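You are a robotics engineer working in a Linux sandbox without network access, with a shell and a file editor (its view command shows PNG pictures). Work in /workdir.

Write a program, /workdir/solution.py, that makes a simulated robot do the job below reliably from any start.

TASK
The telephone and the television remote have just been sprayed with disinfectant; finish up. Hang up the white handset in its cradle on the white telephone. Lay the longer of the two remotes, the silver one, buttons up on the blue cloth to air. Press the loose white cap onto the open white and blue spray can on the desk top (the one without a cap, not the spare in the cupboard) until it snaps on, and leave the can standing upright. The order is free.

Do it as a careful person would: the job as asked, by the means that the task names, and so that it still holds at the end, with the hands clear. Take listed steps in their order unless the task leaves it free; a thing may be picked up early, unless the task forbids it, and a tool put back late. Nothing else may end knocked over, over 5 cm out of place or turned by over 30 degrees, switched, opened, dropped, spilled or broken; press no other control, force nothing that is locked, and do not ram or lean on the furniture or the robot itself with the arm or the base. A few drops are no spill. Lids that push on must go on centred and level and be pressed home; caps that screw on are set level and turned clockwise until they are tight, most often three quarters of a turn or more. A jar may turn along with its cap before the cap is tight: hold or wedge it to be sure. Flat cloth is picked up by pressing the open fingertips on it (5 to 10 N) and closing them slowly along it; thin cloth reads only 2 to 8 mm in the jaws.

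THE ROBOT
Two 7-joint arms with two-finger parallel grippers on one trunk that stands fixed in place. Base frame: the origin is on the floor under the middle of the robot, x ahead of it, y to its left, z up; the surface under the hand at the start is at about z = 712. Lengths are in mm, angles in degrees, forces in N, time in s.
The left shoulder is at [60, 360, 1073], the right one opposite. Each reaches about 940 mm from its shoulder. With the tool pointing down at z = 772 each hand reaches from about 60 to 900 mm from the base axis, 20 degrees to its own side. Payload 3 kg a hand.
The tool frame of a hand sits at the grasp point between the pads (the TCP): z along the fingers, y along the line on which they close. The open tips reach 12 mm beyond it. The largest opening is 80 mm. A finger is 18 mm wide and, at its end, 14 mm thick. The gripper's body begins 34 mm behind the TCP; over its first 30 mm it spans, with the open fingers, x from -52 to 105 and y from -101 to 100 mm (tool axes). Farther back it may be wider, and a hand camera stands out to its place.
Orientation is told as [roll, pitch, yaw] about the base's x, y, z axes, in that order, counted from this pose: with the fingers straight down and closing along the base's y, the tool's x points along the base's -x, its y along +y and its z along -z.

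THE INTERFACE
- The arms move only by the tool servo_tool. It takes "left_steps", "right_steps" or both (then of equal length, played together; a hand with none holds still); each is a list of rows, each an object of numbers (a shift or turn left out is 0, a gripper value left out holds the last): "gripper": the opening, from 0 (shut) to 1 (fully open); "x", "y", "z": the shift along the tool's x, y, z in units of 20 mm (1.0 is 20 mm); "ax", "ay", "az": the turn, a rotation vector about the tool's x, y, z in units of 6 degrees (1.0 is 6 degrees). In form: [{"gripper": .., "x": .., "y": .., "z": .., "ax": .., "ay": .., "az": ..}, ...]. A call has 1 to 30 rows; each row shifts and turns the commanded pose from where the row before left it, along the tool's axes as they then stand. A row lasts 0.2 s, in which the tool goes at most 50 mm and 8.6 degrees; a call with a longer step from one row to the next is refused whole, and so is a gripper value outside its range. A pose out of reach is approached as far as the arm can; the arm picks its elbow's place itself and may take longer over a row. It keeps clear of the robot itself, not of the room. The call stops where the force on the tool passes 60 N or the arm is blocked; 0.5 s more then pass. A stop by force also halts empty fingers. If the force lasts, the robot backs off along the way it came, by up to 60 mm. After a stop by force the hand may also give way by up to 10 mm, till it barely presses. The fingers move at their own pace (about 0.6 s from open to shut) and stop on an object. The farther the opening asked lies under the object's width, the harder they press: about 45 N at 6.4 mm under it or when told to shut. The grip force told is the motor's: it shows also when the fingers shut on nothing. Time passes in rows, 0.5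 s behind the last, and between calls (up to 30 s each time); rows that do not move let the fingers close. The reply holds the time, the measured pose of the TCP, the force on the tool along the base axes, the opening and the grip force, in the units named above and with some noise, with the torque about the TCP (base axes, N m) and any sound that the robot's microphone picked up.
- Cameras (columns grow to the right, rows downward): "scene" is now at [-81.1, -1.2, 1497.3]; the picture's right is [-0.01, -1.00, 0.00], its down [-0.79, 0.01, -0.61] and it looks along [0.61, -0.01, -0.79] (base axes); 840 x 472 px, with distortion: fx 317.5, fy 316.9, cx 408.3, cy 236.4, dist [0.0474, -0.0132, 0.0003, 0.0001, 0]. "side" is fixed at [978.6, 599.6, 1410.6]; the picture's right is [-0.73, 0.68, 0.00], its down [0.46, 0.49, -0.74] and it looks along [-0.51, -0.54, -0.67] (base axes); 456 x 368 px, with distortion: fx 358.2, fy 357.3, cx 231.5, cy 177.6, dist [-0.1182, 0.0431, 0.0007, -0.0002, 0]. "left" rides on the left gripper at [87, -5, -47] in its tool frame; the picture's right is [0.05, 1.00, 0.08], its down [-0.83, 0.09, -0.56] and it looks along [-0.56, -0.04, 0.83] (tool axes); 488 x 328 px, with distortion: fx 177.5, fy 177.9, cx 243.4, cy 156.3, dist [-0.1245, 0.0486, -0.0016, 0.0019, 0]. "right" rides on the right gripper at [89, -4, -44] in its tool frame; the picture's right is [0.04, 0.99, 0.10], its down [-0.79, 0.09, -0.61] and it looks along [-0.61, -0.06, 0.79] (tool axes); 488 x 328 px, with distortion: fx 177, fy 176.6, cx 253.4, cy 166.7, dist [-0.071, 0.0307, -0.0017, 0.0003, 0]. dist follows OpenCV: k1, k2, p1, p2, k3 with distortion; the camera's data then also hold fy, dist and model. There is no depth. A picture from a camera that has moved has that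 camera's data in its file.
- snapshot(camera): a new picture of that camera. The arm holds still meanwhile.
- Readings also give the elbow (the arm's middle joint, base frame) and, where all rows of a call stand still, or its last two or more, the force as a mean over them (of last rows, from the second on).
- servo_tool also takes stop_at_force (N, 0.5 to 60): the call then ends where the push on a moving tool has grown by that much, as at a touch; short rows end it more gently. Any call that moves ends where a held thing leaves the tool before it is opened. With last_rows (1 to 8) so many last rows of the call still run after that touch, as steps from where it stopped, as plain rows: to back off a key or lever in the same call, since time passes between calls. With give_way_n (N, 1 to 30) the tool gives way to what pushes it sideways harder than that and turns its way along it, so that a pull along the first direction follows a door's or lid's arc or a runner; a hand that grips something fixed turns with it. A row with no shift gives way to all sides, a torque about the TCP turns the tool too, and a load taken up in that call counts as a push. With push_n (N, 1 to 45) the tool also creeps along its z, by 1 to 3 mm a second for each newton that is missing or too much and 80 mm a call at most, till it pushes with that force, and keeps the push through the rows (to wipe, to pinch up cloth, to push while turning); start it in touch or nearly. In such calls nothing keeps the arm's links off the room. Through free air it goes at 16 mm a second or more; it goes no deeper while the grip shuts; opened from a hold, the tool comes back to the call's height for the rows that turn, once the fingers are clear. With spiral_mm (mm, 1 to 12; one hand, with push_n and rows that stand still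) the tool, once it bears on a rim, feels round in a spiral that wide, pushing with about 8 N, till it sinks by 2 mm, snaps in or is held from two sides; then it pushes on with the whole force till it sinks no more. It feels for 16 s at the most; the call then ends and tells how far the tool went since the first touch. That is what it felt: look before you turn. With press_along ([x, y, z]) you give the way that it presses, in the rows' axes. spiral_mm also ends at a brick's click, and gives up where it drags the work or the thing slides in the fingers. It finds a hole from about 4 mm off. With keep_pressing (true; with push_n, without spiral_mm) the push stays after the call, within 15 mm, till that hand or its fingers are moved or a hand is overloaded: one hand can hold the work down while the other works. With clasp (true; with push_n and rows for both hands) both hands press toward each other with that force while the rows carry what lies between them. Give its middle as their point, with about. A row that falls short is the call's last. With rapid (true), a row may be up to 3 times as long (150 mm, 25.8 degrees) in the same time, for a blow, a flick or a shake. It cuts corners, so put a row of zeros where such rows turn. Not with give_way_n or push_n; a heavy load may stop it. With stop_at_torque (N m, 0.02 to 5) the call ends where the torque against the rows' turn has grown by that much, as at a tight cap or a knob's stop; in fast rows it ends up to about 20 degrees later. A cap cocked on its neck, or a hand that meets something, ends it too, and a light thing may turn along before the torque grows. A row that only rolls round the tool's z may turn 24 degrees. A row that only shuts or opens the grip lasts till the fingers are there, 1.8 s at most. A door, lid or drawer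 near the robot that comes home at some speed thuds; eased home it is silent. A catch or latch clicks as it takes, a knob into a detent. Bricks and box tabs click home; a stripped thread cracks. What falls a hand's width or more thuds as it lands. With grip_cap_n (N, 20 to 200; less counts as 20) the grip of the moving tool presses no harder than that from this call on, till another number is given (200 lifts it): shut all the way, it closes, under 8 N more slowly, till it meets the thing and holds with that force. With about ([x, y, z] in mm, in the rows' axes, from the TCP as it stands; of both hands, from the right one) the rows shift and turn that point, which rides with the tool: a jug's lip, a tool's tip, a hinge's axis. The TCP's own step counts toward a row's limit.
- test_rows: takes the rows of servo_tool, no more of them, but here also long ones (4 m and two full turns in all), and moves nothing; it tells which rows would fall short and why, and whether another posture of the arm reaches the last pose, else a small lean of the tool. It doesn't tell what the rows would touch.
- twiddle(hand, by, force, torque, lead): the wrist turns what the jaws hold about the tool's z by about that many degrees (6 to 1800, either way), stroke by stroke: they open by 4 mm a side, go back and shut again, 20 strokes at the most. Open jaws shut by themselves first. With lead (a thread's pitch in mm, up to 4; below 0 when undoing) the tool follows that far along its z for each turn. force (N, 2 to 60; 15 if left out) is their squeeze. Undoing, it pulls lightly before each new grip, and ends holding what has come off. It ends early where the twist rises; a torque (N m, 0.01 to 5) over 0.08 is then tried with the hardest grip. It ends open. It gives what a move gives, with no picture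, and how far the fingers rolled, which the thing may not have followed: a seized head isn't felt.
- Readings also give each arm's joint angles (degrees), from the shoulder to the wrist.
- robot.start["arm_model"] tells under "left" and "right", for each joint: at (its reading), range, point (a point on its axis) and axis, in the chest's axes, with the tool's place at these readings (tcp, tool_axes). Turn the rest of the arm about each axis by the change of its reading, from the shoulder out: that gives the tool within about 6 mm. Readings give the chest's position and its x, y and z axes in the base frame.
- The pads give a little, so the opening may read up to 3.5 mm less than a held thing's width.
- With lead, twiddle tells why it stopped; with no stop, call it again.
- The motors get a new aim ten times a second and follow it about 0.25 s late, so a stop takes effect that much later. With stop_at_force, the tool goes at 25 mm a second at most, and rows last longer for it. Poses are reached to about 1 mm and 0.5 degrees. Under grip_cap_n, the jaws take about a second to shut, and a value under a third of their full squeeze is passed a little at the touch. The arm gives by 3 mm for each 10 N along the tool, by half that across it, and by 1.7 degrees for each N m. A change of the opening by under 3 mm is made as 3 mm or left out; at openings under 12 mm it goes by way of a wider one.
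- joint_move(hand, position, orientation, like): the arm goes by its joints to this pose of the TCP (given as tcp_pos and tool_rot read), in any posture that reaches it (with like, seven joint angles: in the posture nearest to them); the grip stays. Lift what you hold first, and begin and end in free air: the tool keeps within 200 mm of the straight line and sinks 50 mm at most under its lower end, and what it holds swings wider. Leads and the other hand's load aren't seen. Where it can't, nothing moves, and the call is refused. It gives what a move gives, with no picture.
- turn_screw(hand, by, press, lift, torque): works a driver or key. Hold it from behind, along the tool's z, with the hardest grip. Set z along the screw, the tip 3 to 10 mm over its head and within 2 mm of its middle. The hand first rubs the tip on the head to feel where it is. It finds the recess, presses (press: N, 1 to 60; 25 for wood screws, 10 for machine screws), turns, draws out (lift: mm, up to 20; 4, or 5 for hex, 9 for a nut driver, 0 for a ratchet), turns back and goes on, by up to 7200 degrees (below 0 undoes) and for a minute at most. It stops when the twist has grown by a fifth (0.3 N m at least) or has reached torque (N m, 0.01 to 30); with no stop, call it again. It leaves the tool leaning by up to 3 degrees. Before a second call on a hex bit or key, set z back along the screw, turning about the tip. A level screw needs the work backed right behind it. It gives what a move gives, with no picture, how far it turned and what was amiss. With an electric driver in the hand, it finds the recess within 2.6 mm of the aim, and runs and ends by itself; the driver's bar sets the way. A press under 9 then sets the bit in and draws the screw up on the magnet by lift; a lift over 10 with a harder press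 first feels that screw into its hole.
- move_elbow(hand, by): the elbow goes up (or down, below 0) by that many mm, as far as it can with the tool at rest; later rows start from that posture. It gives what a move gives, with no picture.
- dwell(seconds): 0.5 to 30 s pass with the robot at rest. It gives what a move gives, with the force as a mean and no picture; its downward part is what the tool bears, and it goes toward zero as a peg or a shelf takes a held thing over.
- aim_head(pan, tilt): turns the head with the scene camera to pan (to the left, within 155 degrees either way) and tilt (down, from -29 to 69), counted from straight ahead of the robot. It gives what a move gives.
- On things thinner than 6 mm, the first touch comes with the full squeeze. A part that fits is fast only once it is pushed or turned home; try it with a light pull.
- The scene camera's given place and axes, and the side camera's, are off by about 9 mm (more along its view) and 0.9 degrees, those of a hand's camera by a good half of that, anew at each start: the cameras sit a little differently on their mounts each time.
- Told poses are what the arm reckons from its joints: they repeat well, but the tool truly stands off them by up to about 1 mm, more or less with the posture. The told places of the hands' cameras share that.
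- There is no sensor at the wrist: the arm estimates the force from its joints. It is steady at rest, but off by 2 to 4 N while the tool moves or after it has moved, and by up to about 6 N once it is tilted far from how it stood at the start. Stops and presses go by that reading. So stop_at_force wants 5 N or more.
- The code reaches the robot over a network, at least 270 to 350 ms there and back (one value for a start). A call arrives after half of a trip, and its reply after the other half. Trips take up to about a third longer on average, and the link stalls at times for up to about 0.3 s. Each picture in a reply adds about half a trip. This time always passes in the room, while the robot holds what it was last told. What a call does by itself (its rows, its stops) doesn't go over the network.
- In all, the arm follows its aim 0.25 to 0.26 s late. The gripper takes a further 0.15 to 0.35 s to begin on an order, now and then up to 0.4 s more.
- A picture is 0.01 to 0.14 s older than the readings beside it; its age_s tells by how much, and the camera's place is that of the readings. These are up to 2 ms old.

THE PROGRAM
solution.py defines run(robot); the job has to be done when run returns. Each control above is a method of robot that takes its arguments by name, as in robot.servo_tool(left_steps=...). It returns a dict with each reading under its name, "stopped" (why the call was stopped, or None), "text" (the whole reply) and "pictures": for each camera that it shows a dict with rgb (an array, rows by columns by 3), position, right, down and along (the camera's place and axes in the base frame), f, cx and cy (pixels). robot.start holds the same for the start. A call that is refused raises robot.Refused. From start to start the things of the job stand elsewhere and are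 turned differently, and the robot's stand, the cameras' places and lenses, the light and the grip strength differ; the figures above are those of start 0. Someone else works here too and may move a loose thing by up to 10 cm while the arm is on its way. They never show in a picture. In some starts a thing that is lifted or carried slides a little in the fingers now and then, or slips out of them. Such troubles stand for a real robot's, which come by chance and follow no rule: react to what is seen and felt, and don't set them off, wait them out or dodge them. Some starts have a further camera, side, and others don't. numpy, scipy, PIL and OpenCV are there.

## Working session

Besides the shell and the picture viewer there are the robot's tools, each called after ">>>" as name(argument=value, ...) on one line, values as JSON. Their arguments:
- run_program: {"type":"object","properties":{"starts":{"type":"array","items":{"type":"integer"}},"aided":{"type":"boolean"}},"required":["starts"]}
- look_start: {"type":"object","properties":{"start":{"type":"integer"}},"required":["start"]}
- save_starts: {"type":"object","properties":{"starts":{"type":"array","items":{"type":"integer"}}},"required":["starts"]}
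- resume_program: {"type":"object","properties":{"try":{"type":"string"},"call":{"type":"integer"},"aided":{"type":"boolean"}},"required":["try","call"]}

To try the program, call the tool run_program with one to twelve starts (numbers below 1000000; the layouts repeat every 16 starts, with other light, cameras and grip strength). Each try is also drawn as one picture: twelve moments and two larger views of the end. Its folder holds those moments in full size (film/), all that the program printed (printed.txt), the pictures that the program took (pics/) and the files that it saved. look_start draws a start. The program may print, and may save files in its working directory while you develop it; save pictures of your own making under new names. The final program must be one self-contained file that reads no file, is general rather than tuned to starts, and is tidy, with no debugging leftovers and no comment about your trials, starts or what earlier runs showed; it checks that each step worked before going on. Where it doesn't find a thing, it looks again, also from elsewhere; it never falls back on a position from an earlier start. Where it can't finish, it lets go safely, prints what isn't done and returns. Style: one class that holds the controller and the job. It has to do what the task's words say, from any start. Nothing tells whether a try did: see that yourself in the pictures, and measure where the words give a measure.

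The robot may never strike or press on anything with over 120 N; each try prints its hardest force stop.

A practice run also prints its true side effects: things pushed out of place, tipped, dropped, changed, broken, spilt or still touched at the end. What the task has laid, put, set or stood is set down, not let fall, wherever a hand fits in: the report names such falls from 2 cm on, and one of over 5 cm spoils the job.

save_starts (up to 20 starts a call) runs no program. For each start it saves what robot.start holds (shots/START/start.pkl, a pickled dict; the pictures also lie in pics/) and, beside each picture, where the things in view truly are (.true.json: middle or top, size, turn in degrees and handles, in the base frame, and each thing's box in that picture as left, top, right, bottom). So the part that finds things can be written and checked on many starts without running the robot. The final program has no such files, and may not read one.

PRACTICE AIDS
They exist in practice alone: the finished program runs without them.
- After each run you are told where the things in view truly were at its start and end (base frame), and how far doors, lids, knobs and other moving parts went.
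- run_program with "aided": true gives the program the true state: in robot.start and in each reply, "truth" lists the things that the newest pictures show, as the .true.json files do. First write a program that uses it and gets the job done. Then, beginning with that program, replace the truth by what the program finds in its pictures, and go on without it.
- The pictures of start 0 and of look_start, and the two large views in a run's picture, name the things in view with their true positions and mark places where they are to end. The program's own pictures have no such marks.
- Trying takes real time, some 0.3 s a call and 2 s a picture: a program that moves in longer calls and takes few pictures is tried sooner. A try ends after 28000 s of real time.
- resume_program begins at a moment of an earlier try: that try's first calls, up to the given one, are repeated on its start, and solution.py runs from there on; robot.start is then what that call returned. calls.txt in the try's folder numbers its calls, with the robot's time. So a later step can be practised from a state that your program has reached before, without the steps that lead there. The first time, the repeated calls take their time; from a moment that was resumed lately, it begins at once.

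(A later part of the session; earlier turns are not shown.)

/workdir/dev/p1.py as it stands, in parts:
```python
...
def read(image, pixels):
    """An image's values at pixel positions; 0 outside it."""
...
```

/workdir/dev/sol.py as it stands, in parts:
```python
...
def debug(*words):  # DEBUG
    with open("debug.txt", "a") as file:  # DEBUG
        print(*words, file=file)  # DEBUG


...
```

```bash
cd /workdir; sed -n 288,550p dev/p4.py
```

```text
                nearby = grid(guess.pos, (24, 24), 12, self.desk).reshape(-1, 3)
                fits[number] = max((fit_outline(views, changed(guess, pos=pos), moves) for pos in nearby), key=merit_of)
        if fits and kind in ATTITUDES and not growth:
            fits += fit_tumbled(views, [guesses[np.argmax([merit_of(fit) for fit in fits])]])
            for height in (0, 16, 34):
                if max(fits, key=merit_of).support < 0.65:
                    fits += fit_tumbled(views, self.guesses(kind, views, area + UP * height))
        best = max(fits, key=merit_of, default=None)
        debug("find", kind, [(f.pos.round(1).tolist(), round(lean_of(f)), round(f.support, 2), round(float(f.likeness), 2)) for f in sorted(fits, key=merit_of)[:-4:-1]])
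        if best is None or best.support < (0.33 if kind == "can" else 0.47):
            return None
        return fit_outline(views, right_way_round(views, best), freedoms(3, 0.7, 0, 2, growth), (3, 2))

    def guesses(self, kind, views, area):
        """Where a thing may be, leaving out the places of other things that could pass for it."""
        alike = [other for other in self.others(kind) if kind in ROUND or (kind, other.kind) == ("remote", "handset")]
        return [guess for guess in candidates(views, kind, area, self.scale) if all(
            gap_between(other, box_of(other), at_height(guess, other.pos[2] + 10).pos[None]) for other in alike)]

    def follow(self, thing, views, support=0.45):
        """A thing's pose anew, if the views show it about where it was; else None."""
        if thing.kind == "cloth":
            return find_cloth(views, grid(thing.pos, (260, 260), 4, self.desk), self.scale)
        spatial = len(views) > 1
        fit = fit_outline(views, thing, freedoms(2, 1.5 * spatial, 0.7 * spatial, 1.5), (4, 3, 2, 2))
        if fit.support < 0.7:
            loose = fit_outline(views, thing, freedoms(6, 6 * spatial, 6 * spatial, 3), (12, 8, 8, 5, 5, 3, 2, 2))
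            fit = loose if loose.support > fit.support + 0.1 else fit
        debug("follow", self.now["t"], thing.kind, fit.pos.round(1), (fit.pos - thing.pos).round(1), round(heading(fit.axes[:, 0]), 1), "lean", round(lean_of(fit), 1), round(fit.support, 2), fit.seen)
        return fit if fit.support > support and fit.seen > 20 else None

    def seek_near(self, last, views):
        """A thing's pose anew, where it was or nearby; None if the views don't show it."""
        followed = self.follow(last, views)
        if followed and (last.kind not in STEPS or followed.support > 0.7):
            return followed
        found = self.find(last.kind, views, grid(last.pos, (230, 230), 4, self.desk))
        return found if not followed or found and found.support > followed.support + 0.12 else followed

    def locate(self, *kinds):
        """Look afresh at these things; search nearby, then the whole desk, for any that has gone."""
        views, aim = [], None
        for kind in kinds:
            last, found = self.things.get(kind), None
            if last:
                if aim is None or level_distance(aim, last.pos) > 120:
                    views, aim = self.views_of(last.pos), last.pos
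                found = self.seek_near(last, views)
            self.things[kind] = found
            if not found:
                views, aim = self.search_for(kind), None
            self.things[kind] = self.examine(self.things[kind], views)
            views = [without(view, self.things[kind]) for view in views]

    def search_for(self, kind):
        """Survey the desk for a thing, then look closer at its likeliest places; returns the views that show it."""
        views = self.survey_views()
        self.take_stock(views, [kind])
        for guess in self.guesses(kind, views, self.whole_desk())[:3]:
            if not self.things[kind]:
                views = self.views_of(guess.pos)
                self.things[kind] = self.find(kind, views, grid(guess.pos, (230, 230), 4, self.desk))
        if not self.things[kind]:
            raise RuntimeError(f"the {kind} is not to be seen")
        return views

    def examine(self, thing, views):
        """A thing, with what its outline leaves open settled: which way round and which way up it is."""
        if thing.kind == "remote":
            return changed(thing, sure=True, buttons_up=shows_buttons(views, thing))
        if thing.kind == "cap" and 45 < lean_of(thing) < 135:
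            ends = [self.end_view(way) for way in (thing, turned_round(thing))]
            thing = self.follow(thing, ends + views) or thing
            debug("ends", [[round(hollowness(view, way), 2) for view in ends + views] for way in (thing, turned_round(thing))])
            return right_way_round(ends + views, thing)
        return thing if thing.sure else right_way_round(views, thing)

    # ------------------------------------------------------------ planning

    def others(self, kind):
        return [thing for thing in self.things.values() if thing and thing.kind not in (kind, "cloth")]

    def obstacles(self, kind):
        return Record(desk=self.desk, things=[surface_of(thing) for thing in self.others(kind)])

    def goals_of(self, thing):
        """The poses in which a thing may end, each with a cost."""
        cord = self.inspect_cloth() if thing.kind == "remote" else None
        base = levelled(self.things[BASE_OF[thing.kind]])
        seat = changed(thing, pos=placed(base, SEATS[base.kind]), axes=base.axes, cost=0, base=base.kind, manner="set")
        if thing.kind == "handset":
            return [seat]
        if thing.kind == "cap":
            return [changed(seat, axes=turn(UP * yaw)) for yaw in range(0, 360, 20)]
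        goals = []
        for x, y, yaw in product((0, -14, 14), (0, -14, 14), range(0, 360, 15)):
            goal = changed(seat, pos=seat.pos + [x, y, 0], axes=base.axes @ turn(UP * yaw))
            crowding = max(20 - gap_between(goal, box_of(goal), cord), 0)
            goal.cost = (x * x + y * y) / 60 + (wrap(yaw - 45, 90) / 30) ** 2 + (crowding / 3) ** 2
            goals.append(goal)
        return sorted(goals, key=lambda goal: goal.cost)

    def inspect_cloth(self):
        """Look where the cloth lies by now; returns points of the cord, if that lies on or near it."""
        view = without(self.head_view(self.things["cloth"].pos), self.things["remote"])
        cloth = self.follow(self.things["cloth"], [view])
        if not cloth:
            raise RuntimeError("the cloth is no longer where it was")
        self.things["cloth"] = cloth
        around = grid(cloth.pos + [80, 0, 0], (160, 200), 4, self.desk + 10)
        return around[(light_map([view], around) > 0.45) & (blue_map([view], around) < 0.15)]

    def taken_ground(self, kind):
        """Points of everything on the desk but this thing and its cord."""
        thing, cloth = self.things[kind], self.things["cloth"]
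        apart = np.linalg.norm(self.clutter - placed(thing, CORD_PLUG), axis=1) > (90 if kind == "handset" else 0)
        return np.vstack([*self.obstacles(kind).things, self.clutter[apart], *([surface_of(cloth)] if cloth else [])])

    def free_poses(self, thing, attitudes, step):
        """Poses of a thing on the bare desk, within the rectangle that the things of the job span."""
        points = grid(thing.pos, (450, 450), step, self.desk).reshape(-1, 3)
        low, high = self.spread.min(0) + [90, 0, -50], self.spread.max(0) + [0, 50, 0]
        points = points[((points > low) & (points < high)).all(1)]
        taken = self.taken_ground(thing.kind)
        models = [resting(thing, axes, np.zeros(3)) for axes in attitudes]
        poses = (changed(model, pos=model.pos + point) for point, model in product(points, models))
        return [pose for pose in poses if gap_between(pose, box_of(pose), taken) > 0.4 * step]

    def stops_for(self, thing, goal):
        """Poses in which a thing may be left on its way to a goal, each with a cost. A slanting cap lies down."""
        yaws = heading(thing.axes[:, 0]) + np.arange(0, 360, 20)
        pitches = (0, 108, -108) if thing.kind == "cap" else (0,)
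        attitudes = [turn(UP * yaw) @ turn([0, pitch, 0]) for yaw, pitch in product(yaws, pitches)]
        stops = []
        for pose in self.free_poses(thing, attitudes, 75 if thing.kind == "cap" else 30):
            cost = 22 + (level_distance(pose.pos, thing.pos) + level_distance(pose.pos, goal.pos)) / 60
            if thing.kind == "handset":
                cost += self.cord_cost(thing, pose) + (turn_of(relative(goal, pose).axes)[2] / 60) ** 2
            stops.append(changed(pose, base=None, manner="set", cost=cost))
        return [stop for stop in stops if stop.cost < np.inf]

    def cord_cost(self, handset, stop):
        """A cost for the cord being squeezed by the handset at a stop; infinite if it's short or sweeps a can."""
        phone = self.things["phone"]
        socket = placed(phone, CORD_SOCKET)
        before, after = (np.linspace(socket, placed(pose, CORD_PLUG), 15) for pose in (handset, stop))
        if level_distance(socket, after[-1]) > max(level_distance(socket, before[-1]), 310 * self.scale):
            return np.inf
        cans = np.reshape([thing.pos for thing in self.things.values() if thing and thing.kind in CAN_FRONT], (-1, 3))
        gaps = [cdist(cord, cans).min(initial=500) for cord in np.linspace(before, after, 6)]
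        if min(gaps) < min(gaps[0] - 5, 55):
            return np.inf
        cups = placed(stop, [(-67, 0, 0), (67, 0, 0)])
        room = gap_between(phone, box_of(phone), placed(stop, [1.3 * CORD_PLUG]))
        return ((max(60 - cdist(cups, np.vstack([before[:11], after[:11]])).min(), 0) / 15) ** 2
                + (max(35 - room, 0) / 8) ** 2)

    def doubt(self, pose, opening):
        """A cost for fingers that would come down on clutter, and for a grasp like one tried before."""
        cost = sum(2 * max(6 - gap_between(pose, [box], self.clutter), 0) for box in finger_boxes(opening))
        for off in (relative(earlier, pose) for earlier in self.tried):
            cost += 10 * np.exp(-off.pos @ off.pos / 400) * (1 + (np.linalg.norm(turn_of(off.axes)) < 15))
        return cost

    def grasps_now(self, thing, grasps, obstacles):
        rated = [changed(grasp, cost=grasp.cost + self.doubt(carried(thing, grasp), grasp.opening),
                         risk=grasp.risk + 100 * (abs(grasp.pos[0]) > self.longest_lever))
                 for grasp in workable(thing, grasps, obstacles)]
        return sorted(rated, key=lambda grasp: grasp.cost)

    def ways_of(self, thing, grasps, obstacles):
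        """Ways to move a thing to its goal or, where that is awkward, to a better place; cheapest first."""
        goals = self.goals_of(thing)
        ways = transfers(thing, grasps, goals, obstacles)
        if ways and ways[0].cost < 30:
            return ways
        stops = self.stops_for(thing, goals[0])
        if thing.kind == "handset":
            root = placed(self.things["phone"], np.linspace(CORD_SOCKET, CORD_SOCKET - [100, 0, 0], 5))
            meeting = np.array([np.clip(root[-1, 0], 500, 620), 110, self.travel_height() - 20])
            ways += handovers(thing, grasps, meeting, goals, obstacles)
            if lean_of(thing) < 10 and thing.pos[2] < self.desk + 12:
                taken = np.vstack([self.taken_ground(thing.kind), root])
                slides = [changed(stop, manner="slid") for stop in stops if slides_freely(thing, stop, taken)]
                short = [stop for stop in slides
                         if level_distance(stop.pos, thing.pos) < 220 and stop.axes[:, 0] @ thing.axes[:, 0] > 0.4]
                for side in (1, -1):
                    presses = varied(self.grasps_now(thing, presses_on(thing, side), obstacles))
                    ahead = [stop for stop in short if side * relative(thing, stop).pos[1] < 0]
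                    ways += relays(thing, presses, ahead, goals, obstacles)
                stops = slides + [changed(stop, cost=stop.cost + 20) for stop in stops]
        ways += relays(thing, grasps if thing.kind in ROUND else varied(grasps), stops, goals, obstacles)
        return sorted(ways, key=lambda way: way.cost)

    def can_go(self, thing, way, obstacles):
        """Whether the arms can follow a way to move a thing, and a hand that takes it over can go on."""
        grasp, goal = way.grasp, way.goal
        start, end = carried(thing, grasp), carried(goal, grasp)
        high = [at_height(pose, self.travel_height()) for pose in (start, end)]
        lead_in = [backed_off(start) if start.pos[2] > self.desk + 150 else high[0], start]
        if goal.manner == "slid":
            return (way_is_clear(grasp.hand, start, end, held_by(grasp, thing), grasp.opening, obstacles, 2)
                    and self.can_follow(grasp.hand, [*lead_in, end, high[1]]))
        if goal.manner == "handed":
            return (self.can_follow(grasp.hand, [*lead_in, high[0], end, backed_off(end)])
                    and any(self.can_go(goal, onward, obstacles)
                            for onward in self.ways_of(goal, [goal.taker], obstacles)[:8]))
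        return self.can_follow(grasp.hand, [*lead_in, *high, end])

    def plan(self, kind, held_grasp=None):
        """The cheapest way to move a thing, from where it lies or from the grasp by which it is held."""
        thing, obstacles = levelled(self.things[kind]), self.obstacles(kind)
        grasps = [held_grasp] if held_grasp else self.grasps_now(thing, grasps_of(thing), obstacles)
        for way in self.ways_of(thing, grasps, obstacles)[:60]:
            debug("plan", kind, "-", way.grasp.hand, way.goal.manner, "cost", round(way.cost), "at", way.grasp.pos.round(), way.grasp.width and round(way.grasp.width), *(angles_of(way.grasp.hand, carried(pose, way.grasp)).round() for pose in (thing, way.goal)), "to", way.goal.pos.round(), round(heading(way.goal.axes[:, 0])), round(lean_of(way.goal)), getattr(way.goal, "base", None), *(round(arm_at(way.grasp.hand, carried(pose, way.grasp)).stretch) for pose in (thing, way.goal)))
            if self.can_go(thing, way, obstacles):
                self.tried.append(carried(thing, way.grasp))
                return way
        raise RuntimeError(f"neither hand has a free way to move the {kind}")

    # ------------------------------------------------------------ handling

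    def work_on(self, kind, troubled):
        """Make one move toward a step's end, look at the outcome, and tell whether the step is done."""
        base = BASE_OF[kind]
        if not self.things["can"]:  # It stands tall, so no hand may go down among the things till its place is known.
            self.locate("can")
        if troubled or not (self.things[kind] and self.things[base] and self.things[kind].sure):
            self.locate(kind, base)
            if self.is_done(kind):
                return True
        self.park_both()
        way = self.plan(kind)
        if kind in HOME and self.in_place(kind):
            self.press_on_top(kind, way.grasp)
        elif way.goal.manner == "slid":
            self.slide(kind, way)
        else:
            self.take(kind, way.grasp)
            self.lift(abs(way.grasp.pos[0]))
            while way.goal.manner == "handed":
                self.hand_over(way.goal)
                way = self.plan(kind, way.goal.taker)
            self.put(way.goal)
        self.locate(*([kind, base] if way.goal.base else [kind]))
        return self.is_done(kind)

    def in_place(self, kind):
        """Whether a thing is where it belongs. One that fell there is still to be set down properly."""
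        thing, base = levelled(self.things[kind]), levelled(self.things[BASE_OF[kind]])
        off = thing.pos - placed(base, SEATS[base.kind])
        debug("in place?", self.now["t"], kind, off.round(1), round(lean_of(thing), 1), self.gone_home, getattr(thing, "buttons_up", None))
        return (np.hypot(*off[:2]) < (35 if kind == "remote" else 6) and abs(off[2]) < 5 and lean_of(thing) < 5
                and kind not in self.fallen)

    def is_done(self, kind):
        return self.in_place(kind) and (kind in self.gone_home if kind in HOME else self.things[kind].buttons_up)

    def approach(self, kind, grasp):
        """Bring the hand to just over a grasp, checking on the way that the thing is still there."""
        hand = grasp.hand
        self.travel(hand, at_height(carried(levelled(self.things[kind]), grasp), self.travel_height()))
        self.set_opening(hand, grasp.opening)
```

```bash
cd /workdir; ls runs | tail -30; ls runs/046*; cat dev/strip.py dev/mk.sh; cp solution.py /tmp/cur.py; sh dev/mk.sh; python dev/strip.py; diff /tmp/cur.py solution.py && echo same; wc -l solution.py; du -sh /workdir
```

```text
039_start228
039_start229
039_start230
040_start231
040_start232
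040_start233
040_start234
040_start235
040_start236
040_start237
040_start238
040_start239
040_start240
040_start241
040_start242
041_start232
042_start232
043_start232
043_start243
043_start244
043_start245
043_start246
043_start248
043_start264
043_start280
044_start232
045_start232
046_start247
046_start250
046_start253
runs/046_start247:
calls.txt
debug.txt
film.png
printed.txt
replies.pkl
solution.py

runs/046_start250:
calls.txt
debug.txt
film.png
printed.txt
replies.pkl
solution.py

runs/046_start253:
calls.txt
debug.txt
film.png
printed.txt
replies.pkl
solution.py
import re,ast
src=''.join(open(f'/workdir/dev/p{i}.py').read() for i in (1,2,3,4))
out=[l for l in src.split('\n') if not l.endswith('# DEBUG') and not l.lstrip().startswith('debug(')]
t=re.sub(r'\n{4,}','\n\n\n','\n'.join(out)); ast.parse(t); assert 'debug' not in t.lower()
open('/workdir/solution.py','w').write(t); print(len(out),'lines; long:',[i+1 for i,l in enumerate(t.split('\n')) if len(l)>120])
#!/bin/sh
cd /workdir/dev; cat p[1-9].py > sol.py; cp sol.py ../solution.py
1646 lines; long: []
same
1643 solution.py
843M	/workdir
```

```bash
cd /workdir; for s in 247 250; do echo "=== $s"; cut -c1-190 runs/046_start$s/debug.txt | head -70; cat runs/046_start$s/printed.txt | head -20; done; diff runs/046_start247/solution.py dev/sol.py
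```

```text
=== 247
find handset [([743.3, -81.8, 780.7], 0, 0.96, 0.83), ([1084.7, 455.7, 781.8], 0, 0.19, 0.63), ([673.2, 140.5, 781.2], 0, 0.2, 0.52)]
find phone [([768.9, 151.9, 780.8], 0, 0.96, 0.66), ([693.0, -433.0, 781.4], 0, 0.29, 0.6), ([701.1, -508.4, 781.0], 0, 0.2, 0.7)]
find cap [([411.7, -129.2, 781.1], 0, 1.0, 0.63), ([787.2, -18.9, 782.0], 0, 0.38, 0.59), ([788.2, -262.4, 781.8], 0, 0.32, 0.6)]
find handset [([743.3, -81.8, 780.7], 0, 0.96, 0.85), ([743.6, -82.0, 780.5], 1, 0.96, 0.85), ([722.2, -69.1, 805.7], 91, 0.49, 0.85)]
find cap [([411.6, -129.2, 781.2], 0, 1.0, 0.65), ([411.7, -129.1, 781.3], 0, 1.0, 0.65), ([411.0, -151.5, 802.8], 87, 0.54, 0.65)]
find remote [([441.0, -341.0, 781.3], 0, 0.68, 0.57), ([440.5, -339.4, 782.5], 8, 0.65, 0.57), ([440.5, -339.4, 782.5], 8, 0.65, 0.57)]
find phone [([769.0, 152.0, 780.6], 0, 0.95, 0.88), ([695.9, -434.6, 781.1], 0, 0.29, 0.59), ([702.4, -527.2, 781.5], 0, 0.18, 0.71)]
find can [([795.4, -262.9, 781.4], 0, 0.86, 0.3)]
bearings 781.7 1.096 {'green can': [544.0, -132.0, 782.0], 'can': [795.0, -263.0, 781.0], 'black can 0': [552.0, -612.0, 782.0]}
plan handset - right slid cost 37 at [16.  0. 34.] 42 [55. 10.  0.] [-5. 10.  0.] to [674. -38. 782.] -5 0 None 659 652
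in place? 106.3 handset [ -33.9 -358.7  -35. ] 0.0 set() None
follow 124.0 handset [ 734.3 -158.6  780.6] [ 0.1 -0.1  0. ] 55.3 lean 0.0 0.0 137
TROUBLE 124.0 the handset is no longer where it was
follow 156.3 handset [ 733.6 -158.2  780.1] [-0.6  0.3 -0.5] 56.0 lean 0.1 0.01 424
find handset [([742.8, -81.6, 781.6], 1, 0.95, 0.9), ([743.0, -81.8, 781.6], 0, 0.94, 0.9), ([744.5, -80.6, 834.0], 177, 0.44, 0.9)]
follow 190.2 phone [769.1 151.9 781. ] [ 0.  -0.1  0.4] 1.9 lean 0.4 1.0 457
in place? 190.2 handset [ -25.3 -281.8  -34.4] 0.0 set() None
plan handset - left set cost 23 at [ 0.  0. 34.] 42 [-125.    0.   10.] [-178.    0.   10.] to [735. 184. 816.] 2 0 phone 694 601
in place? 199.3 handset [   7.6 -265.6  -34.4] 0.0 set() None
follow 209.2 handset [744.1 -82.  781.6] [ 1.3 -0.4  0. ] 55.5 lean 0.0 1.0 123
follow 217.9 handset [744.  -82.4 781.6] [-0.  -0.4  0. ] 55.4 lean 0.0 0.61 205
follow 223.0 handset [744.1 -82.4 781.6] [ 0.  -0.1  0. ] 55.2 lean 0.0 0.5 252
take handset 41.5 41.7 38.2 [ 0.4  0.5 -0.2]
carry 244.6 150 [-1.2, 0.4, -2.2]
run-up (-150, 60, 0) 211 [-0.6, 2.9, -1.9]
load 249.3 [-0.6  0.2  1.6] [-0.  -0.2 -0.2] 0.74 0.74
load 258.1 [-0.   0.2  0.3] [ 0.  0. -0.] 0.8 0.8
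load 269.0 [ 0.3 -0.3  0. ] [-0.   0.3 -0. ] 0.45 0.45
follow 269.0 phone [734.  150.5 781. ] [-2.2 14.7  0. ] 1.8 lean 0.4 0.37 194
load 274.3 [-0.   0.5  0. ] [-0.  -0.2  0.1] 0.49 0.49
touch 280.8 handset True [ 0.4 -0.6  8.9] [-2.3, 3.1, 3.5]
put 282.3 handset [ 0.6 -0.6  8.9] [-3.3, 3.1, 5.6]
carry 288.6 150 [-0.6, 1.1, -0.7]
run-up (-150, 60, 0) 270 [-0.9, 1.2, -1.2]
load 293.6 [-0.2 -0.1  0.1] [ 0.  -0.1  0. ] 0.74 0.74
load 303.1 [ 0.2 -0.2 -0.2] [-0.   0.2  0. ] 0.82 0.82
load 313.9 [ 0.1 -0.1  0.3] [-0.   0.2 -0. ] 0.44 0.44
follow 313.9 phone [734.1 150.5 781. ] [0.1 0.  0. ] 1.8 lean 0.4 0.36 183
load 318.8 [-0.1  0.1 -0.2] [-0.  -0.3  0.1] 0.51 0.51
touch 325.6 handset True [0.7 0.4 8.7] [-1.6, 3.4, 2.5]
put 327.0 handset [1.4 0.3 8.4] [-1.0, 3.5, 6.5]
carry 333.3 150 [-0.5, 1.2, -2.6]
run-up (-150, 60, 0) 316 [0.5, 1.2, -3.4]
load 338.6 [-0.3  0.1 -0.6] [ 0.  -0.4 -0.1] 0.76 0.76
load 349.0 [-0.   0.1  0.9] [ 0.   0.2 -0. ] 0.8 0.8
load 360.2 [ 0.2 -0.2 -0.4] [ 0. -0. -0.] 0.47 0.47
follow 360.2 phone [733.9 150.7 781. ] [-0.2  0.1  0. ] 1.9 lean 0.4 0.38 186
load 365.3 [ 0.3 -0.3  0.1] [-0.  -0.2  0.1] 0.52 0.52
touch 371.8 handset True [-0.1 -0.1  8.6] [-0.2, 2.8, 0.8]
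put 373.3 handset [ 0.2 -0.2  8.5] [-1.5, 3.4, 6.0]
TROUBLE 373.3 the handset does not come down on the phone
carry 382.8 150 [-0.3, 3.4, -0.9]
load 382.8 [-0.4  0.4  0.2] [ 0. -0. -0.] 0.88 0.88
load 389.6 [-0.2 -0.1 -0.1] [-0.   0.1 -0.1] 0.92 0.92
load 394.9 [ 0.1 -0.2 -0.2] [-0.  -0.1  0.1] 0.93 0.93
touch 401.1 handset True [-0.2 -0.5 -1.2] [-0.3, 0.2, 0.4]
put 402.6 handset [-0.  -1.2 -1.3] [-1.0, 0.7, 6.0]
follow 445.6 handset [743.1 -83.1 781.3] [-1.   0.5  1. ] 55.3 lean 0.3 0.95 427
follow 478.9 phone [730.9 150.8 781.7] [-3.   0.2  0.7] 1.8 lean 0.3 0.34 464
find phone [([769.0, 152.1, 780.9], 0, 0.99, 0.95), ([710.3, -85.4, 782.0], 0, 0.11, 0.28), ([536.8, 6.2, 781.6], 0, 0.09, 0.25)]
in place? 478.9 handset [ -25.  -283.4  -34.5] 0.0 set() None
plan handset - left set cost 32 at [16.  0. 34.] 42 [ 55.   0. -10.] [  2.   0. -10.] to [768. 200. 816.] 2 0 phone 696 646
in place? 488.2 handset [ -25.  -283.4  -34.5] 0.0 set() None
follow 515.4 handset [743.6 -83.3 781.3] [ 0.5 -0.2  0. ] 55.2 lean 0.0 0.99 132
follow 523.9 handset [743.6 -82.8 781.3] [0.  0.5 0. ] 55.2 lean 0.0 1.0 219
follow 529.0 handset [743.8 -82.9 781.3] [ 0.2 -0.1  0. ] 55.4 lean 0.0 0.51 291
take handset 41.4 41.8 38.4 [ 0.4 -0.5  0.2]
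carry 551.1 150 [-2.2, -0.7, -1.0]
run-up (-150, 60, 0) 211 [0.5, 0.8, -1.7]
load 555.9 [-0.5  0.9  1.2] [-0.   0.2  0.5] 0.84 0.84
believed place shifted: handset [ -9. -77.   0.]
Trouble: the handset is no longer where it was
believed place shifted: phone [-33. -16.   0.]
Trouble: the handset does not come down on the phone
believed place shifted: cap [-19. -23.   0.]
Trouble: the cap is no longer where it was
believed place shifted: can [-30. -81.   0.]
Trouble: the can is no longer where it was
believed place shifted: remote [-22. -63.   0.]
Trouble: the remote is no longer where it was
believed place shifted: cloth [-25. -33.   0.]
All done.
=== 250
find handset [([659.9, 146.3, 727.7], 0, 0.94, 1.02), ([666.7, 360.7, 726.5], 0, 0.33, 0.51), ([361.5, -197.1, 727.2], 0, 0.28, 0.65)]
find phone [([667.9, 310.5, 727.6], 0, 0.96, 0.95), ([601.5, -238.7, 724.8], 0, 0.34, 0.6), ([607.8, -333.9, 726.8], 0, 0.24, 0.66)]
find cap [([332.3, 57.9, 727.4], 0, 0.95, 0.62), ([723.3, 181.5, 727.3], 0, 0.43, 0.78), ([622.6, -30.2, 727.4], 0, 0.4, 0.48)]
find handset [([660.0, 146.2, 727.8], 0, 0.94, 1.03), ([659.9, 146.3, 727.7], 0, 0.94, 1.03), ([664.4, 137.2, 772.9], 153, 0.46, 1.03)]
find cap [([332.3, 58.2, 727.6], 1, 0.95, 0.62), ([332.3, 57.9, 727.5], 0, 0.94, 0.62), ([339.6, 38.3, 745.0], 80, 0.48, 0.62)]
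find remote [([367.8, -198.9, 727.2], 0, 0.72, 0.69), ([367.3, -197.1, 729.1], 7, 0.69, 0.69), ([367.4, -197.2, 728.9], 6, 0.67, 0.69)]
find phone [([667.9, 310.5, 727.6], 0, 0.96, 0.85), ([600.0, -237.3, 724.6], 0, 0.29, 0.6), ([606.8, -335.9, 726.7], 0, 0.19, 0.67)]
find can [([622.8, -29.8, 727.9], 0, 0.74, 0.31), ([228.3, 141.7, 727.1], 0, 0.13, 0.09), ([342.7, 180.6, 727.1], 0, 0.07, 0.09)]
bearings 727.0 1.02 {'green can': [442.0, 42.0, 727.0], 'can': [623.0, -30.0, 728.0], 'black can 0': [458.0, -406.0, 727.0], 'black can 2': [486.0, -510.0, 727.0]}
plan handset - left set cost 11 at [15.  0. 32.] 39 [29. 18. -0.] [ 2. 18.  0.] to [667. 355. 760.] 2 0 phone 596 605
in place? 103.3 handset [ -49.1 -279.3  -32.5] 0.0 set() None
follow 112.3 handset [618.   76.1 727.8] [ 0. -0.  0.] 28.5 lean 0.0 0.0 119
TROUBLE 112.3 the handset is no longer where it was
follow 144.7 handset [618.2  76.6 727.8] [0.2 0.5 0.1] 28.3 lean 0.3 0.01 379
find handset [([660.4, 146.2, 727.3], 0, 1.0, 1.06), ([660.3, 146.2, 727.4], 0, 1.0, 1.06), ([660.3, 144.3, 783.2], 177, 0.69, 1.06)]
follow 170.8 phone [668.2 310.4 728.1] [ 0.3 -0.1  0.5] 1.8 lean 0.3 0.98 454
in place? 170.8 handset [  -7.  -209.   -33.4] 0.0 set() None
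plan handset - left set cost 3 at [ 0.  0. 32.] 39 [29.  0.  0.] [2. 0. 0.] to [658. 397. 761.] 2 0 phone 560 517
in place? 176.8 handset [   2.3 -250.9  -33.4] 0.0 set() None
follow 185.7 handset [660.5 146.2 727.4] [0.1 0.  0. ] 28.5 lean 0.0 1.0 129
follow 193.8 handset [660.3 146.6 727.4] [-0.2  0.4  0. ] 28.5 lean 0.0 1.0 209
follow 198.8 handset [660.6 146.9 727.4] [0.3 0.3 0. ] 28.5 lean 0.0 0.75 270
take handset 38.1 38.8 49.7 [-0.6 -0.  -0.3]
TROUBLE 209.6 the handset slipped out of the fingers
follow 245.6 handset [658.1 146.7 727.3] [-3.  -0.3  0.3] 30.6 lean 0.3 1.0 384
follow 271.5 phone [666.5 350.9 727.8] [ 7.5 -1.2 -0.4] 2.0 lean 0.2 0.24 452
find phone [([667.9, 310.4, 727.9], 0, 0.94, 0.94), ([449.8, 166.2, 727.3], 0, 0.2, 0.25), ([424.0, 214.9, 727.1], 0, 0.12, 0.3)]
in place? 271.5 handset [  -9.  -208.6  -33.3] 0.0 set() None
plan handset - left set cost 10 at [-15.   0.  32.] 39 [-149.    0.    0.] [-178.    0.    0.] to [667. 355. 761.] 2 0 phone 548 509
in place? 279.9 handset [  -9.  -208.6  -33.3] 0.0 set() None
follow 291.0 handset [658.  147.  727.3] [-0.1  0.2  0. ] 30.5 lean 0.0 0.99 134
follow 299.1 handset [658.1 146.3 727.3] [ 0.1 -0.7  0. ] 30.5 lean 0.0 0.99 220
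follow 304.1 handset [658.4 146.4 727.3] [0.3 0.1 0. ] 30.7 lean 0.0 0.9 309
take handset 38.1 38.9 50.2 [-0.2 -0.8  0.1]
carry 325.2 150 [-0.9, 1.7, -1.9]
run-up (-150, 60, 0) 197 [1.9, -0.4, -3.3]
load 329.7 [-1.1  0.6 16.2] [ 0.1 -0.7  0.4] 0.67 0.09
load 338.1 [0.3 0.1 0.8] [-0.   1.  -0.1] 0.76 0.76
load 348.8 [ 0.1 -0.1  0.1] [ 0.  -0.1 -0. ] 0.69 0.69
follow 348.8 phone [668.  310.6 728. ] [0.1 0.2 0. ] 1.7 lean 0.0 0.99 126
load 353.6 [-0.   0.4 -0. ] [-0.   0.1 -0. ] 0.65 0.65
heard 360.9 click
touch 360.9 handset True [ 0.7 -0.   0.1] [-1.0, 0.9, -1.4]
put 362.4 handset [ 0.6 -0.2  0. ] [-2.2, 1.3, 7.4]
eased [653.5 355.7 809.4] [-1.4, 0.8, 4.9]
follow 395.4 handset [669.  354.1 760.9] [ 0.7 -1.2  0.1] 2.6 lean 0.2 0.76 394
follow 395.4 phone [668.  310.8 728. ] [ 0.1  0.2 -0. ] 1.7 lean 0.4 0.97 335
in place? 395.4 handset [ 1.7 -1.6  0.2] 0.0 {'handset'} None
plan cap - right set cost 11 at [ 0.  0. 26.] 55 [140.   0.   0.] [140.   0.   0.] to [623. -30. 870.] 0 0 can 476 565
in place? 403.2 cap [-323.1  165.7 -142.4] 0.0 {'handset'} None
follow 414.8 cap [299.6 135.4 727.6] [-0.1 -0.5  0. ] 0.5 lean 0.0 0.02 43
TROUBLE 414.8 the cap is no longer where it was
follow 450.4 cap [300.5 137.3 727.6] [0.9 1.4 0. ] 0.4 lean 0.6 0.08 138
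find cap [([331.5, 58.7, 728.3], 1, 1.0, 0.74), ([332.0, 58.3, 727.6], 0, 1.0, 0.74), ([338.4, 38.5, 744.7], 79, 0.59, 0.74)]
follow 477.2 can [622.3 -31.  727.9] [-0.5 -1.2 -0.3] 1.8 lean 0.2 0.66 168
in place? 477.2 cap [-290.4   89.3 -141.7] 0.0 {'handset'} None
plan cap - left set cost 12 at [-0.  0. 26.] 55 [  3. -12.  -0.] [  0. -12.   0.] to [589. -15. 870.] 0 0 can 319 526
in place? 484.9 cap [-256.8   73.  -141.7] 0.0 {'handset'} None
follow 493.8 cap [331.5  57.9 728. ] [-0.4 -0.4  0. ] 3.4 lean 0.0 1.0 48
follow 502.1 cap [331.3  58.1 728. ] [-0.3  0.2  0. ] 3.5 lean 0.0 1.0 83
follow 507.1 cap [331.   58.5 728. ] [-0.3  0.4  0. ] 3.5 lean 0.0 1.0 116
take cap 55.1 54.6 49.9 [0.1 0.  0.1]
carry 531.0 242 [-0.5, 1.0, -0.2]
load 531.0 [ 0.   0.6 -0.2] [0.  0.1 0. ] 0.88 0.88
load 534.4 [ 0.1 -0.   0.2] [0. 0. 0.] 0.88 0.88
follow 534.4 dome [588.4 -14.9 727.9] [-0.4 -0.2  0. ] 1.8 lean 0.2 0.04 61
load 538.1 [ 0.2 -0.1 -0.2] [-0.  -0.2  0. ] 0.92 0.92
follow 538.1 dome [590.4 -21.7 727.9] [ 1.6 -7.1  0. ] 1.9 lean 0.2 0.22 66
TROUBLE 541.9 the can is no longer where it was
carry 550.2 251 [0.0, 0.6, 0.3]
believed place shifted: handset [-42. -70.   0.]
Trouble: the handset is no longer where it was
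believed place shifted: phone [-9. 42.  0.]
Trouble: the handset slipped out of the fingers
believed place shifted: cap [-33.  78.   0.]
Trouble: the cap is no longer where it was
believed place shifted: can [-34.  16.   0.]
Trouble: the can is no longer where it was
believed place shifted: remote [-42.   8.   0.]
All done.
1377,1383d1376
<         self.count = getattr(self, "count", {}); n = self.count[kind] = self.count.get(kind, 0) + 1
<         if n <= 2:
<             who = kind if n == 1 else base
<             rng = np.random.default_rng(int(self.now["t"] * 10))
<             shift = turn(UP * rng.uniform(90, 270)) @ [rng.uniform(25, 90), 0, 0]
<             self.things[who] = changed(self.things[who], pos=self.things[who].pos + shift)
<             print("believed place shifted:", who, shift.round())
```

```bash
cd /workdir; python - <<'E'
import glob,re
import numpy as np
rows=[]
for f in sorted(glob.glob('runs/0[34]*/debug.txt')):
    if '046' in f: continue
    L=open(f).read().split('\n')
    for i,l in enumerate(L):
        m=re.match(r'follow (\S+) (phone|dome) \[(.*?)\] \[(.*?)\] \S+ lean \S+ (\S+) (\d+)',l)
        if m and i and L[i-1].startswith('load'):
            rows.append((m[2],float(m[5]),int(m[6]),np.linalg.norm([float(x) for x in m[4].split()]),f))
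for k in ('phone','dome'):
    r=sorted([x for x in rows if x[0]==k],key=lambda x:x[1])
    print(k,len(r))
    for x in r[:12]: print('  ',x)
    print(np.percentile([x[1] for x in r],[5,10,25,50]))
# remote follow in approach
rows=[]
for f in sorted(glob.glob('runs/0[34]*/debug.txt')):
    if '046' in f: continue
    L=open(f).read().split('\n')
    for i,l in enumerate(L):
        if l.startswith('take '):
            k=l.split()[1]
            s=[]
            j=i-1
            while L[j].startswith('follow') or L[j].startswith('missed'):
                m=re.match(r'follow (\S+) (\S+) \[(.*?)\] \[(.*?)\] \S+ lean \S+ (\S+) (\d+)',L[j])
                if m: s.insert(0,(float(m[5]),int(m[6])))
                j-=1
            rows.append((k,s,f))
for k in ('remote','handset','cap'):
    r=sorted([x for x in rows if x[0]==k and x[1]],key=lambda x:x[1][0][0])
    print(k,len(r))
    for x in r[:6]: print('  ',x)
    print(np.percentile([x[1][0][0] for x in r],[5,10,25,50]))
E
grep -n "remote" runs/046_start250/debug.txt | cut -c1-200 | tail -20; grep -n "remote\|cloth" runs/046_start247/debug.txt | cut -c1-200 | tail -30; tail -22 runs/046_start247/debug.txt | cut -c1-200
```

```text
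phone 42
   ('phone', 0.01, 193, np.float64(0.7615773105863908), 'runs/041_start232/debug.txt')
   ('phone', 0.02, 170, np.float64(0.4), 'runs/041_start232/debug.txt')
   ('phone', 0.49, 106, np.float64(1.0), 'runs/033_start12/debug.txt')
   ('phone', 0.5, 149, np.float64(2.33452350598575), 'runs/038_start219/debug.txt')
   ('phone', 0.53, 152, np.float64(2.9832867780352594), 'runs/039_start219/debug.txt')
   ('phone', 0.56, 144, np.float64(0.7071067811865475), 'runs/045_start232/debug.txt')
   ('phone', 0.57, 227, np.float64(1.2083045973594573), 'runs/033_start9/debug.txt')
   ('phone', 0.57, 117, np.float64(0.5656854249492381), 'runs/044_start232/debug.txt')
   ('phone', 0.6, 180, np.float64(1.3892443989449805), 'runs/039_start226/debug.txt')
   ('phone', 0.65, 111, np.float64(1.3341664064126333), 'runs/043_start243/debug.txt')
   ('phone', 0.67, 89, np.float64(1.2), 'runs/034_start12/debug.txt')
   ('phone', 0.7, 144, np.float64(0.5385164807134504), 'runs/041_start232/debug.txt')
[0.4905 0.533  0.6775 0.845 ]
dome 38
   ('dome', 0.0, 0, np.float64(0.0), 'runs/039_start222/debug.txt')
   ('dome', 0.0, 0, np.float64(0.0), 'runs/039_start230/debug.txt')
   ('dome', 0.0, 0, np.float64(0.0), 'runs/043_start246/debug.txt')
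   ('dome', 0.51, 39, np.float64(0.58309518948453), 'runs/038_start213/debug.txt')
   ('dome', 0.52, 52, np.float64(2.33238075793812), 'runs/036_start200/debug.txt')
   ('dome', 0.52, 44, np.float64(0.9486832980505138), 'runs/036_start200/debug.txt')
   ('dome', 0.53, 48, np.float64(3.087069808086626), 'runs/036_start200/debug.txt')
   ('dome', 0.53, 42, np.float64(1.118033988749895), 'runs/036_start200/debug.txt')
   ('dome', 0.54, 46, np.float64(1.118033988749895), 'runs/036_start200/debug.txt')
   ('dome', 0.55, 49, np.float64(2.5495097567963922), 'runs/036_start200/debug.txt')
   ('dome', 0.55, 123, np.float64(1.7262676501632068), 'runs/039_start226/debug.txt')
   ('dome', 0.6, 40, np.float64(0.36055512754639896), 'runs/036_start168/debug.txt')
[0.    0.517 0.55  0.71 ]
remote 38
   ('remote', [(0.48, 99), (0.51, 173), (0.53, 236)], 'runs/035_start184/debug.txt')
   ('remote', [(0.48, 114), (0.41, 171), (0.56, 225)], 'runs/039_start223/debug.txt')
   ('remote', [(0.55, 109), (0.39, 165), (0.61, 194)], 'runs/039_start229/debug.txt')
   ('remote', [(0.59, 107), (0.43, 195), (0.49, 224)], 'runs/035_start184/debug.txt')
   ('remote', [(0.59, 97), (0.68, 156), (0.87, 202)], 'runs/039_start221/debug.txt')
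   ('remote', [(0.65, 102), (0.58, 170), (0.63, 225)], 'runs/043_start248/debug.txt')
[0.5395 0.59   0.6875 0.77  ]
handset 70
   ('handset', [(0.71, 153), (0.63, 206), (0.62, 250)], 'runs/032_start147/debug.txt')
   ('handset', [(0.79, 128), (0.5, 193), (0.36, 239)], 'runs/039_start227/debug.txt')
   ('handset', [(0.81, 136), (0.72, 200), (0.78, 240)], 'runs/043_start243/debug.txt')
   ('handset', [(0.85, 137), (0.75, 192), (0.73, 209)], 'runs/032_start147/debug.txt')
   ('handset', [(0.87, 126), (0.88, 198), (0.82, 266)], 'runs/031_start144/debug.txt')
   ('handset', [(0.88, 145), (0.55, 241), (0.49, 310)], 'runs/045_start232/debug.txt')
[0.859 0.948 0.98  0.99 ]
cap 34
   ('cap', [(0.87, 63), (0.64, 127), (0.6, 172)], 'runs/039_start226/debug.txt')
   ('cap', [(0.88, 48), (1.0, 93), (1.0, 148)], 'runs/039_start226/debug.txt')
   ('cap', [(0.96, 45), (1.0, 92), (1.0, 146)], 'runs/039_start226/debug.txt')
   ('cap', [(1.0, 43), (1.0, 74), (1.0, 101)], 'runs/035_start162/debug.txt')
   ('cap', [(1.0, 40), (1.0, 69), (0.65, 97)], 'runs/035_start164/debug.txt')
   ('cap', [(1.0, 45), (1.0, 86), (0.99, 128)], 'runs/035_start168/debug.txt')
[0.932 1.    1.    1.   ]
6:find remote [([367.8, -198.9, 727.2], 0, 0.72, 0.69), ([367.3, -197.1, 729.1], 7, 0.69, 0.69), ([367.4, -197.2, 728.9], 6, 0.67, 0.69)]
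98:plan remote - left set cost 0 at [ 0.  0. 17.] 47 [-2.  0.  0.] [-45.   0.   0.] to [382. 194. 732.] -45 0 cloth 538 298
99:follow 775.3 remote [ 327.1 -197.5  727.2] [ 1.5 -6.2  0. ] -3.6 lean 0.0 0.43 100
100:follow 784.0 remote [ 327.7 -196.4  727.2] [0.6 1.  0. ] -3.4 lean 0.0 0.31 170
101:follow 789.0 remote [ 328.7 -196.   727.2] [1.  0.4 0. ] -3.4 lean 0.0 0.35 234
102:take remote 48.3 47.4 50.3 [-0.4 -0.5  0.1]
107:touch 834.5 remote True [-0.8  0.1  0.5] [-0.8, 1.2, 0.5]
108:put 836.0 remote [-0.6  0.3 -0.4] [0.7, 0.9, 6.9]
109:follow 870.2 remote [381.4 193.7 733.2] [-0.1 -0.9  2. ] -44.7 lean 0.3 0.48 316
110:find remote [([394.9, 182.2, 733.4], 6, 0.92, 0.57), ([395.0, 182.3, 733.4], 6, 0.92, 0.57), ([395.0, 182.3, 733.4], 6, 0.92, 0.57)]
111:in place? 870.2 remote [14.8 -8.2  1.8] 0.0 {'cap', 'handset'} True
6:find remote [([441.0, -341.0, 781.3], 0, 0.68, 0.57), ([440.5, -339.4, 782.5], 8, 0.65, 0.57), ([440.5, -339.4, 782.5], 8, 0.65, 0.57)]
133:plan remote - right set cost 2 at [ 0.  0. 18.] 51 [25.  0.  0.] [-16.   0.   0.] to [476.  -7. 787.] -16 0 cloth 282 461
134:follow 997.7 remote [ 419.1 -404.3  781.1] [0. 0. 0.] 24.6 lean 0.0 0.0 116
135:TROUBLE 997.7 the remote is no longer where it was
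136:follow 1026.8 remote [ 419.  -404.1  781.3] [-0.1  0.2  0.2] 24.3 lean 0.0 0.02 356
137:find remote [([440.2, -342.2, 781.5], 0, 0.91, 0.67), ([440.1, -341.8, 781.5], 2, 0.88, 0.67), ([439.7, -341.2, 781.7], 6, 0.88, 0.67)]
138:in place? 1056.4 remote [ -34.  -334.3   -5.3] 0.0 {'cap', 'handset'} True
139:plan remote - right set cost 2 at [ 0.  0. 18.] 51 [24.  0.  0.] [-13.   0.   0.] to [477.  -8. 787.] -13 0 cloth 300 461
140:follow 1074.8 remote [ 441.4 -342.5  781.4] [ 1.1 -0.3  0. ] 24.7 lean 0.0 0.79 116
141:follow 1084.1 remote [ 441.8 -341.5  781.4] [0.4 1.  0. ] 24.8 lean 0.0 0.63 202
142:follow 1089.2 remote [ 439.  -341.7  781.4] [-2.8 -0.2  0. ] 24.8 lean 0.0 0.49 243
143:take remote 51.2 51.0 38.2 [ 0.2  0.3 -0.6]
148:touch 1133.1 remote True [ 0.3  0.  -1.3] [-0.4, -0.6, -0.6]
149:put 1134.6 remote [ 0.3 -0.2 -2. ] [-1.3, -0.2, 4.3]
150:follow 1172.1 remote [474.5  -8.5 786.4] [-2.4 -0.3  1.8] -13.4 lean 0.4 0.89 353
151:in place? 1172.1 remote [ 0.2 -1.  -0.3] 0.0 {'cap', 'handset'} True
follow 979.6 cap [ 796.  -264.7  934.1] [-0.8 -0.6  0.1] -20.3 lean 0.3 0.86 264
follow 979.6 can [ 795.7 -264.5  781.6] [-0.7 -0.7 -0. ] 0.8 lean 0.3 0.84 57
in place? 979.6 cap [ 0.3 -0.3  0.1] 0.0 {'cap', 'handset'} None
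plan remote - right set cost 2 at [ 0.  0. 18.] 51 [25.  0.  0.] [-16.   0.   0.] to [476.  -7. 787.] -16 0 cloth 282 461
follow 997.7 remote [ 419.1 -404.3  781.1] [0. 0. 0.] 24.6 lean 0.0 0.0 116
TROUBLE 997.7 the remote is no longer where it was
follow 1026.8 remote [ 419.  -404.1  781.3] [-0.1  0.2  0.2] 24.3 lean 0.0 0.02 356
find remote [([440.2, -342.2, 781.5], 0, 0.91, 0.67), ([440.1, -341.8, 781.5], 2, 0.88, 0.67), ([439.7, -341.2, 781.7], 6, 0.88, 0.67)]
in place? 1056.4 remote [ -34.  -334.3   -5.3] 0.0 {'cap', 'handset'} True
plan remote - right set cost 2 at [ 0.  0. 18.] 51 [24.  0.  0.] [-13.   0.   0.] to [477.  -8. 787.] -13 0 cloth 300 461
follow 1074.8 remote [ 441.4 -342.5  781.4] [ 1.1 -0.3  0. ] 24.7 lean 0.0 0.79 116
follow 1084.1 remote [ 441.8 -341.5  781.4] [0.4 1.  0. ] 24.8 lean 0.0 0.63 202
follow 1089.2 remote [ 439.  -341.7  781.4] [-2.8 -0.2  0. ] 24.8 lean 0.0 0.49 243
take remote 51.2 51.0 38.2 [ 0.2  0.3 -0.6]
carry 1113.2 202 [0.8, -2.0, -3.0]
load 1113.2 [-3.7  0.3  1.7] [0.  0.7 0.8] 0.81 0.81
load 1122.0 [-0.4  0.2  0. ] [ 0.   0.1 -0. ] 0.88 0.88
load 1126.2 [ 0.4 -0.3  0.1] [ 0. -0. -0.] 0.9 0.9
touch 1133.1 remote True [ 0.3  0.  -1.3] [-0.4, -0.6, -0.6]
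put 1134.6 remote [ 0.3 -0.2 -2. ] [-1.3, -0.2, 4.3]
follow 1172.1 remote [474.5  -8.5 786.4] [-2.4 -0.3  1.8] -13.4 lean 0.4 0.89 353
in place? 1172.1 remote [ 0.2 -1.  -0.3] 0.0 {'cap', 'handset'} True
```

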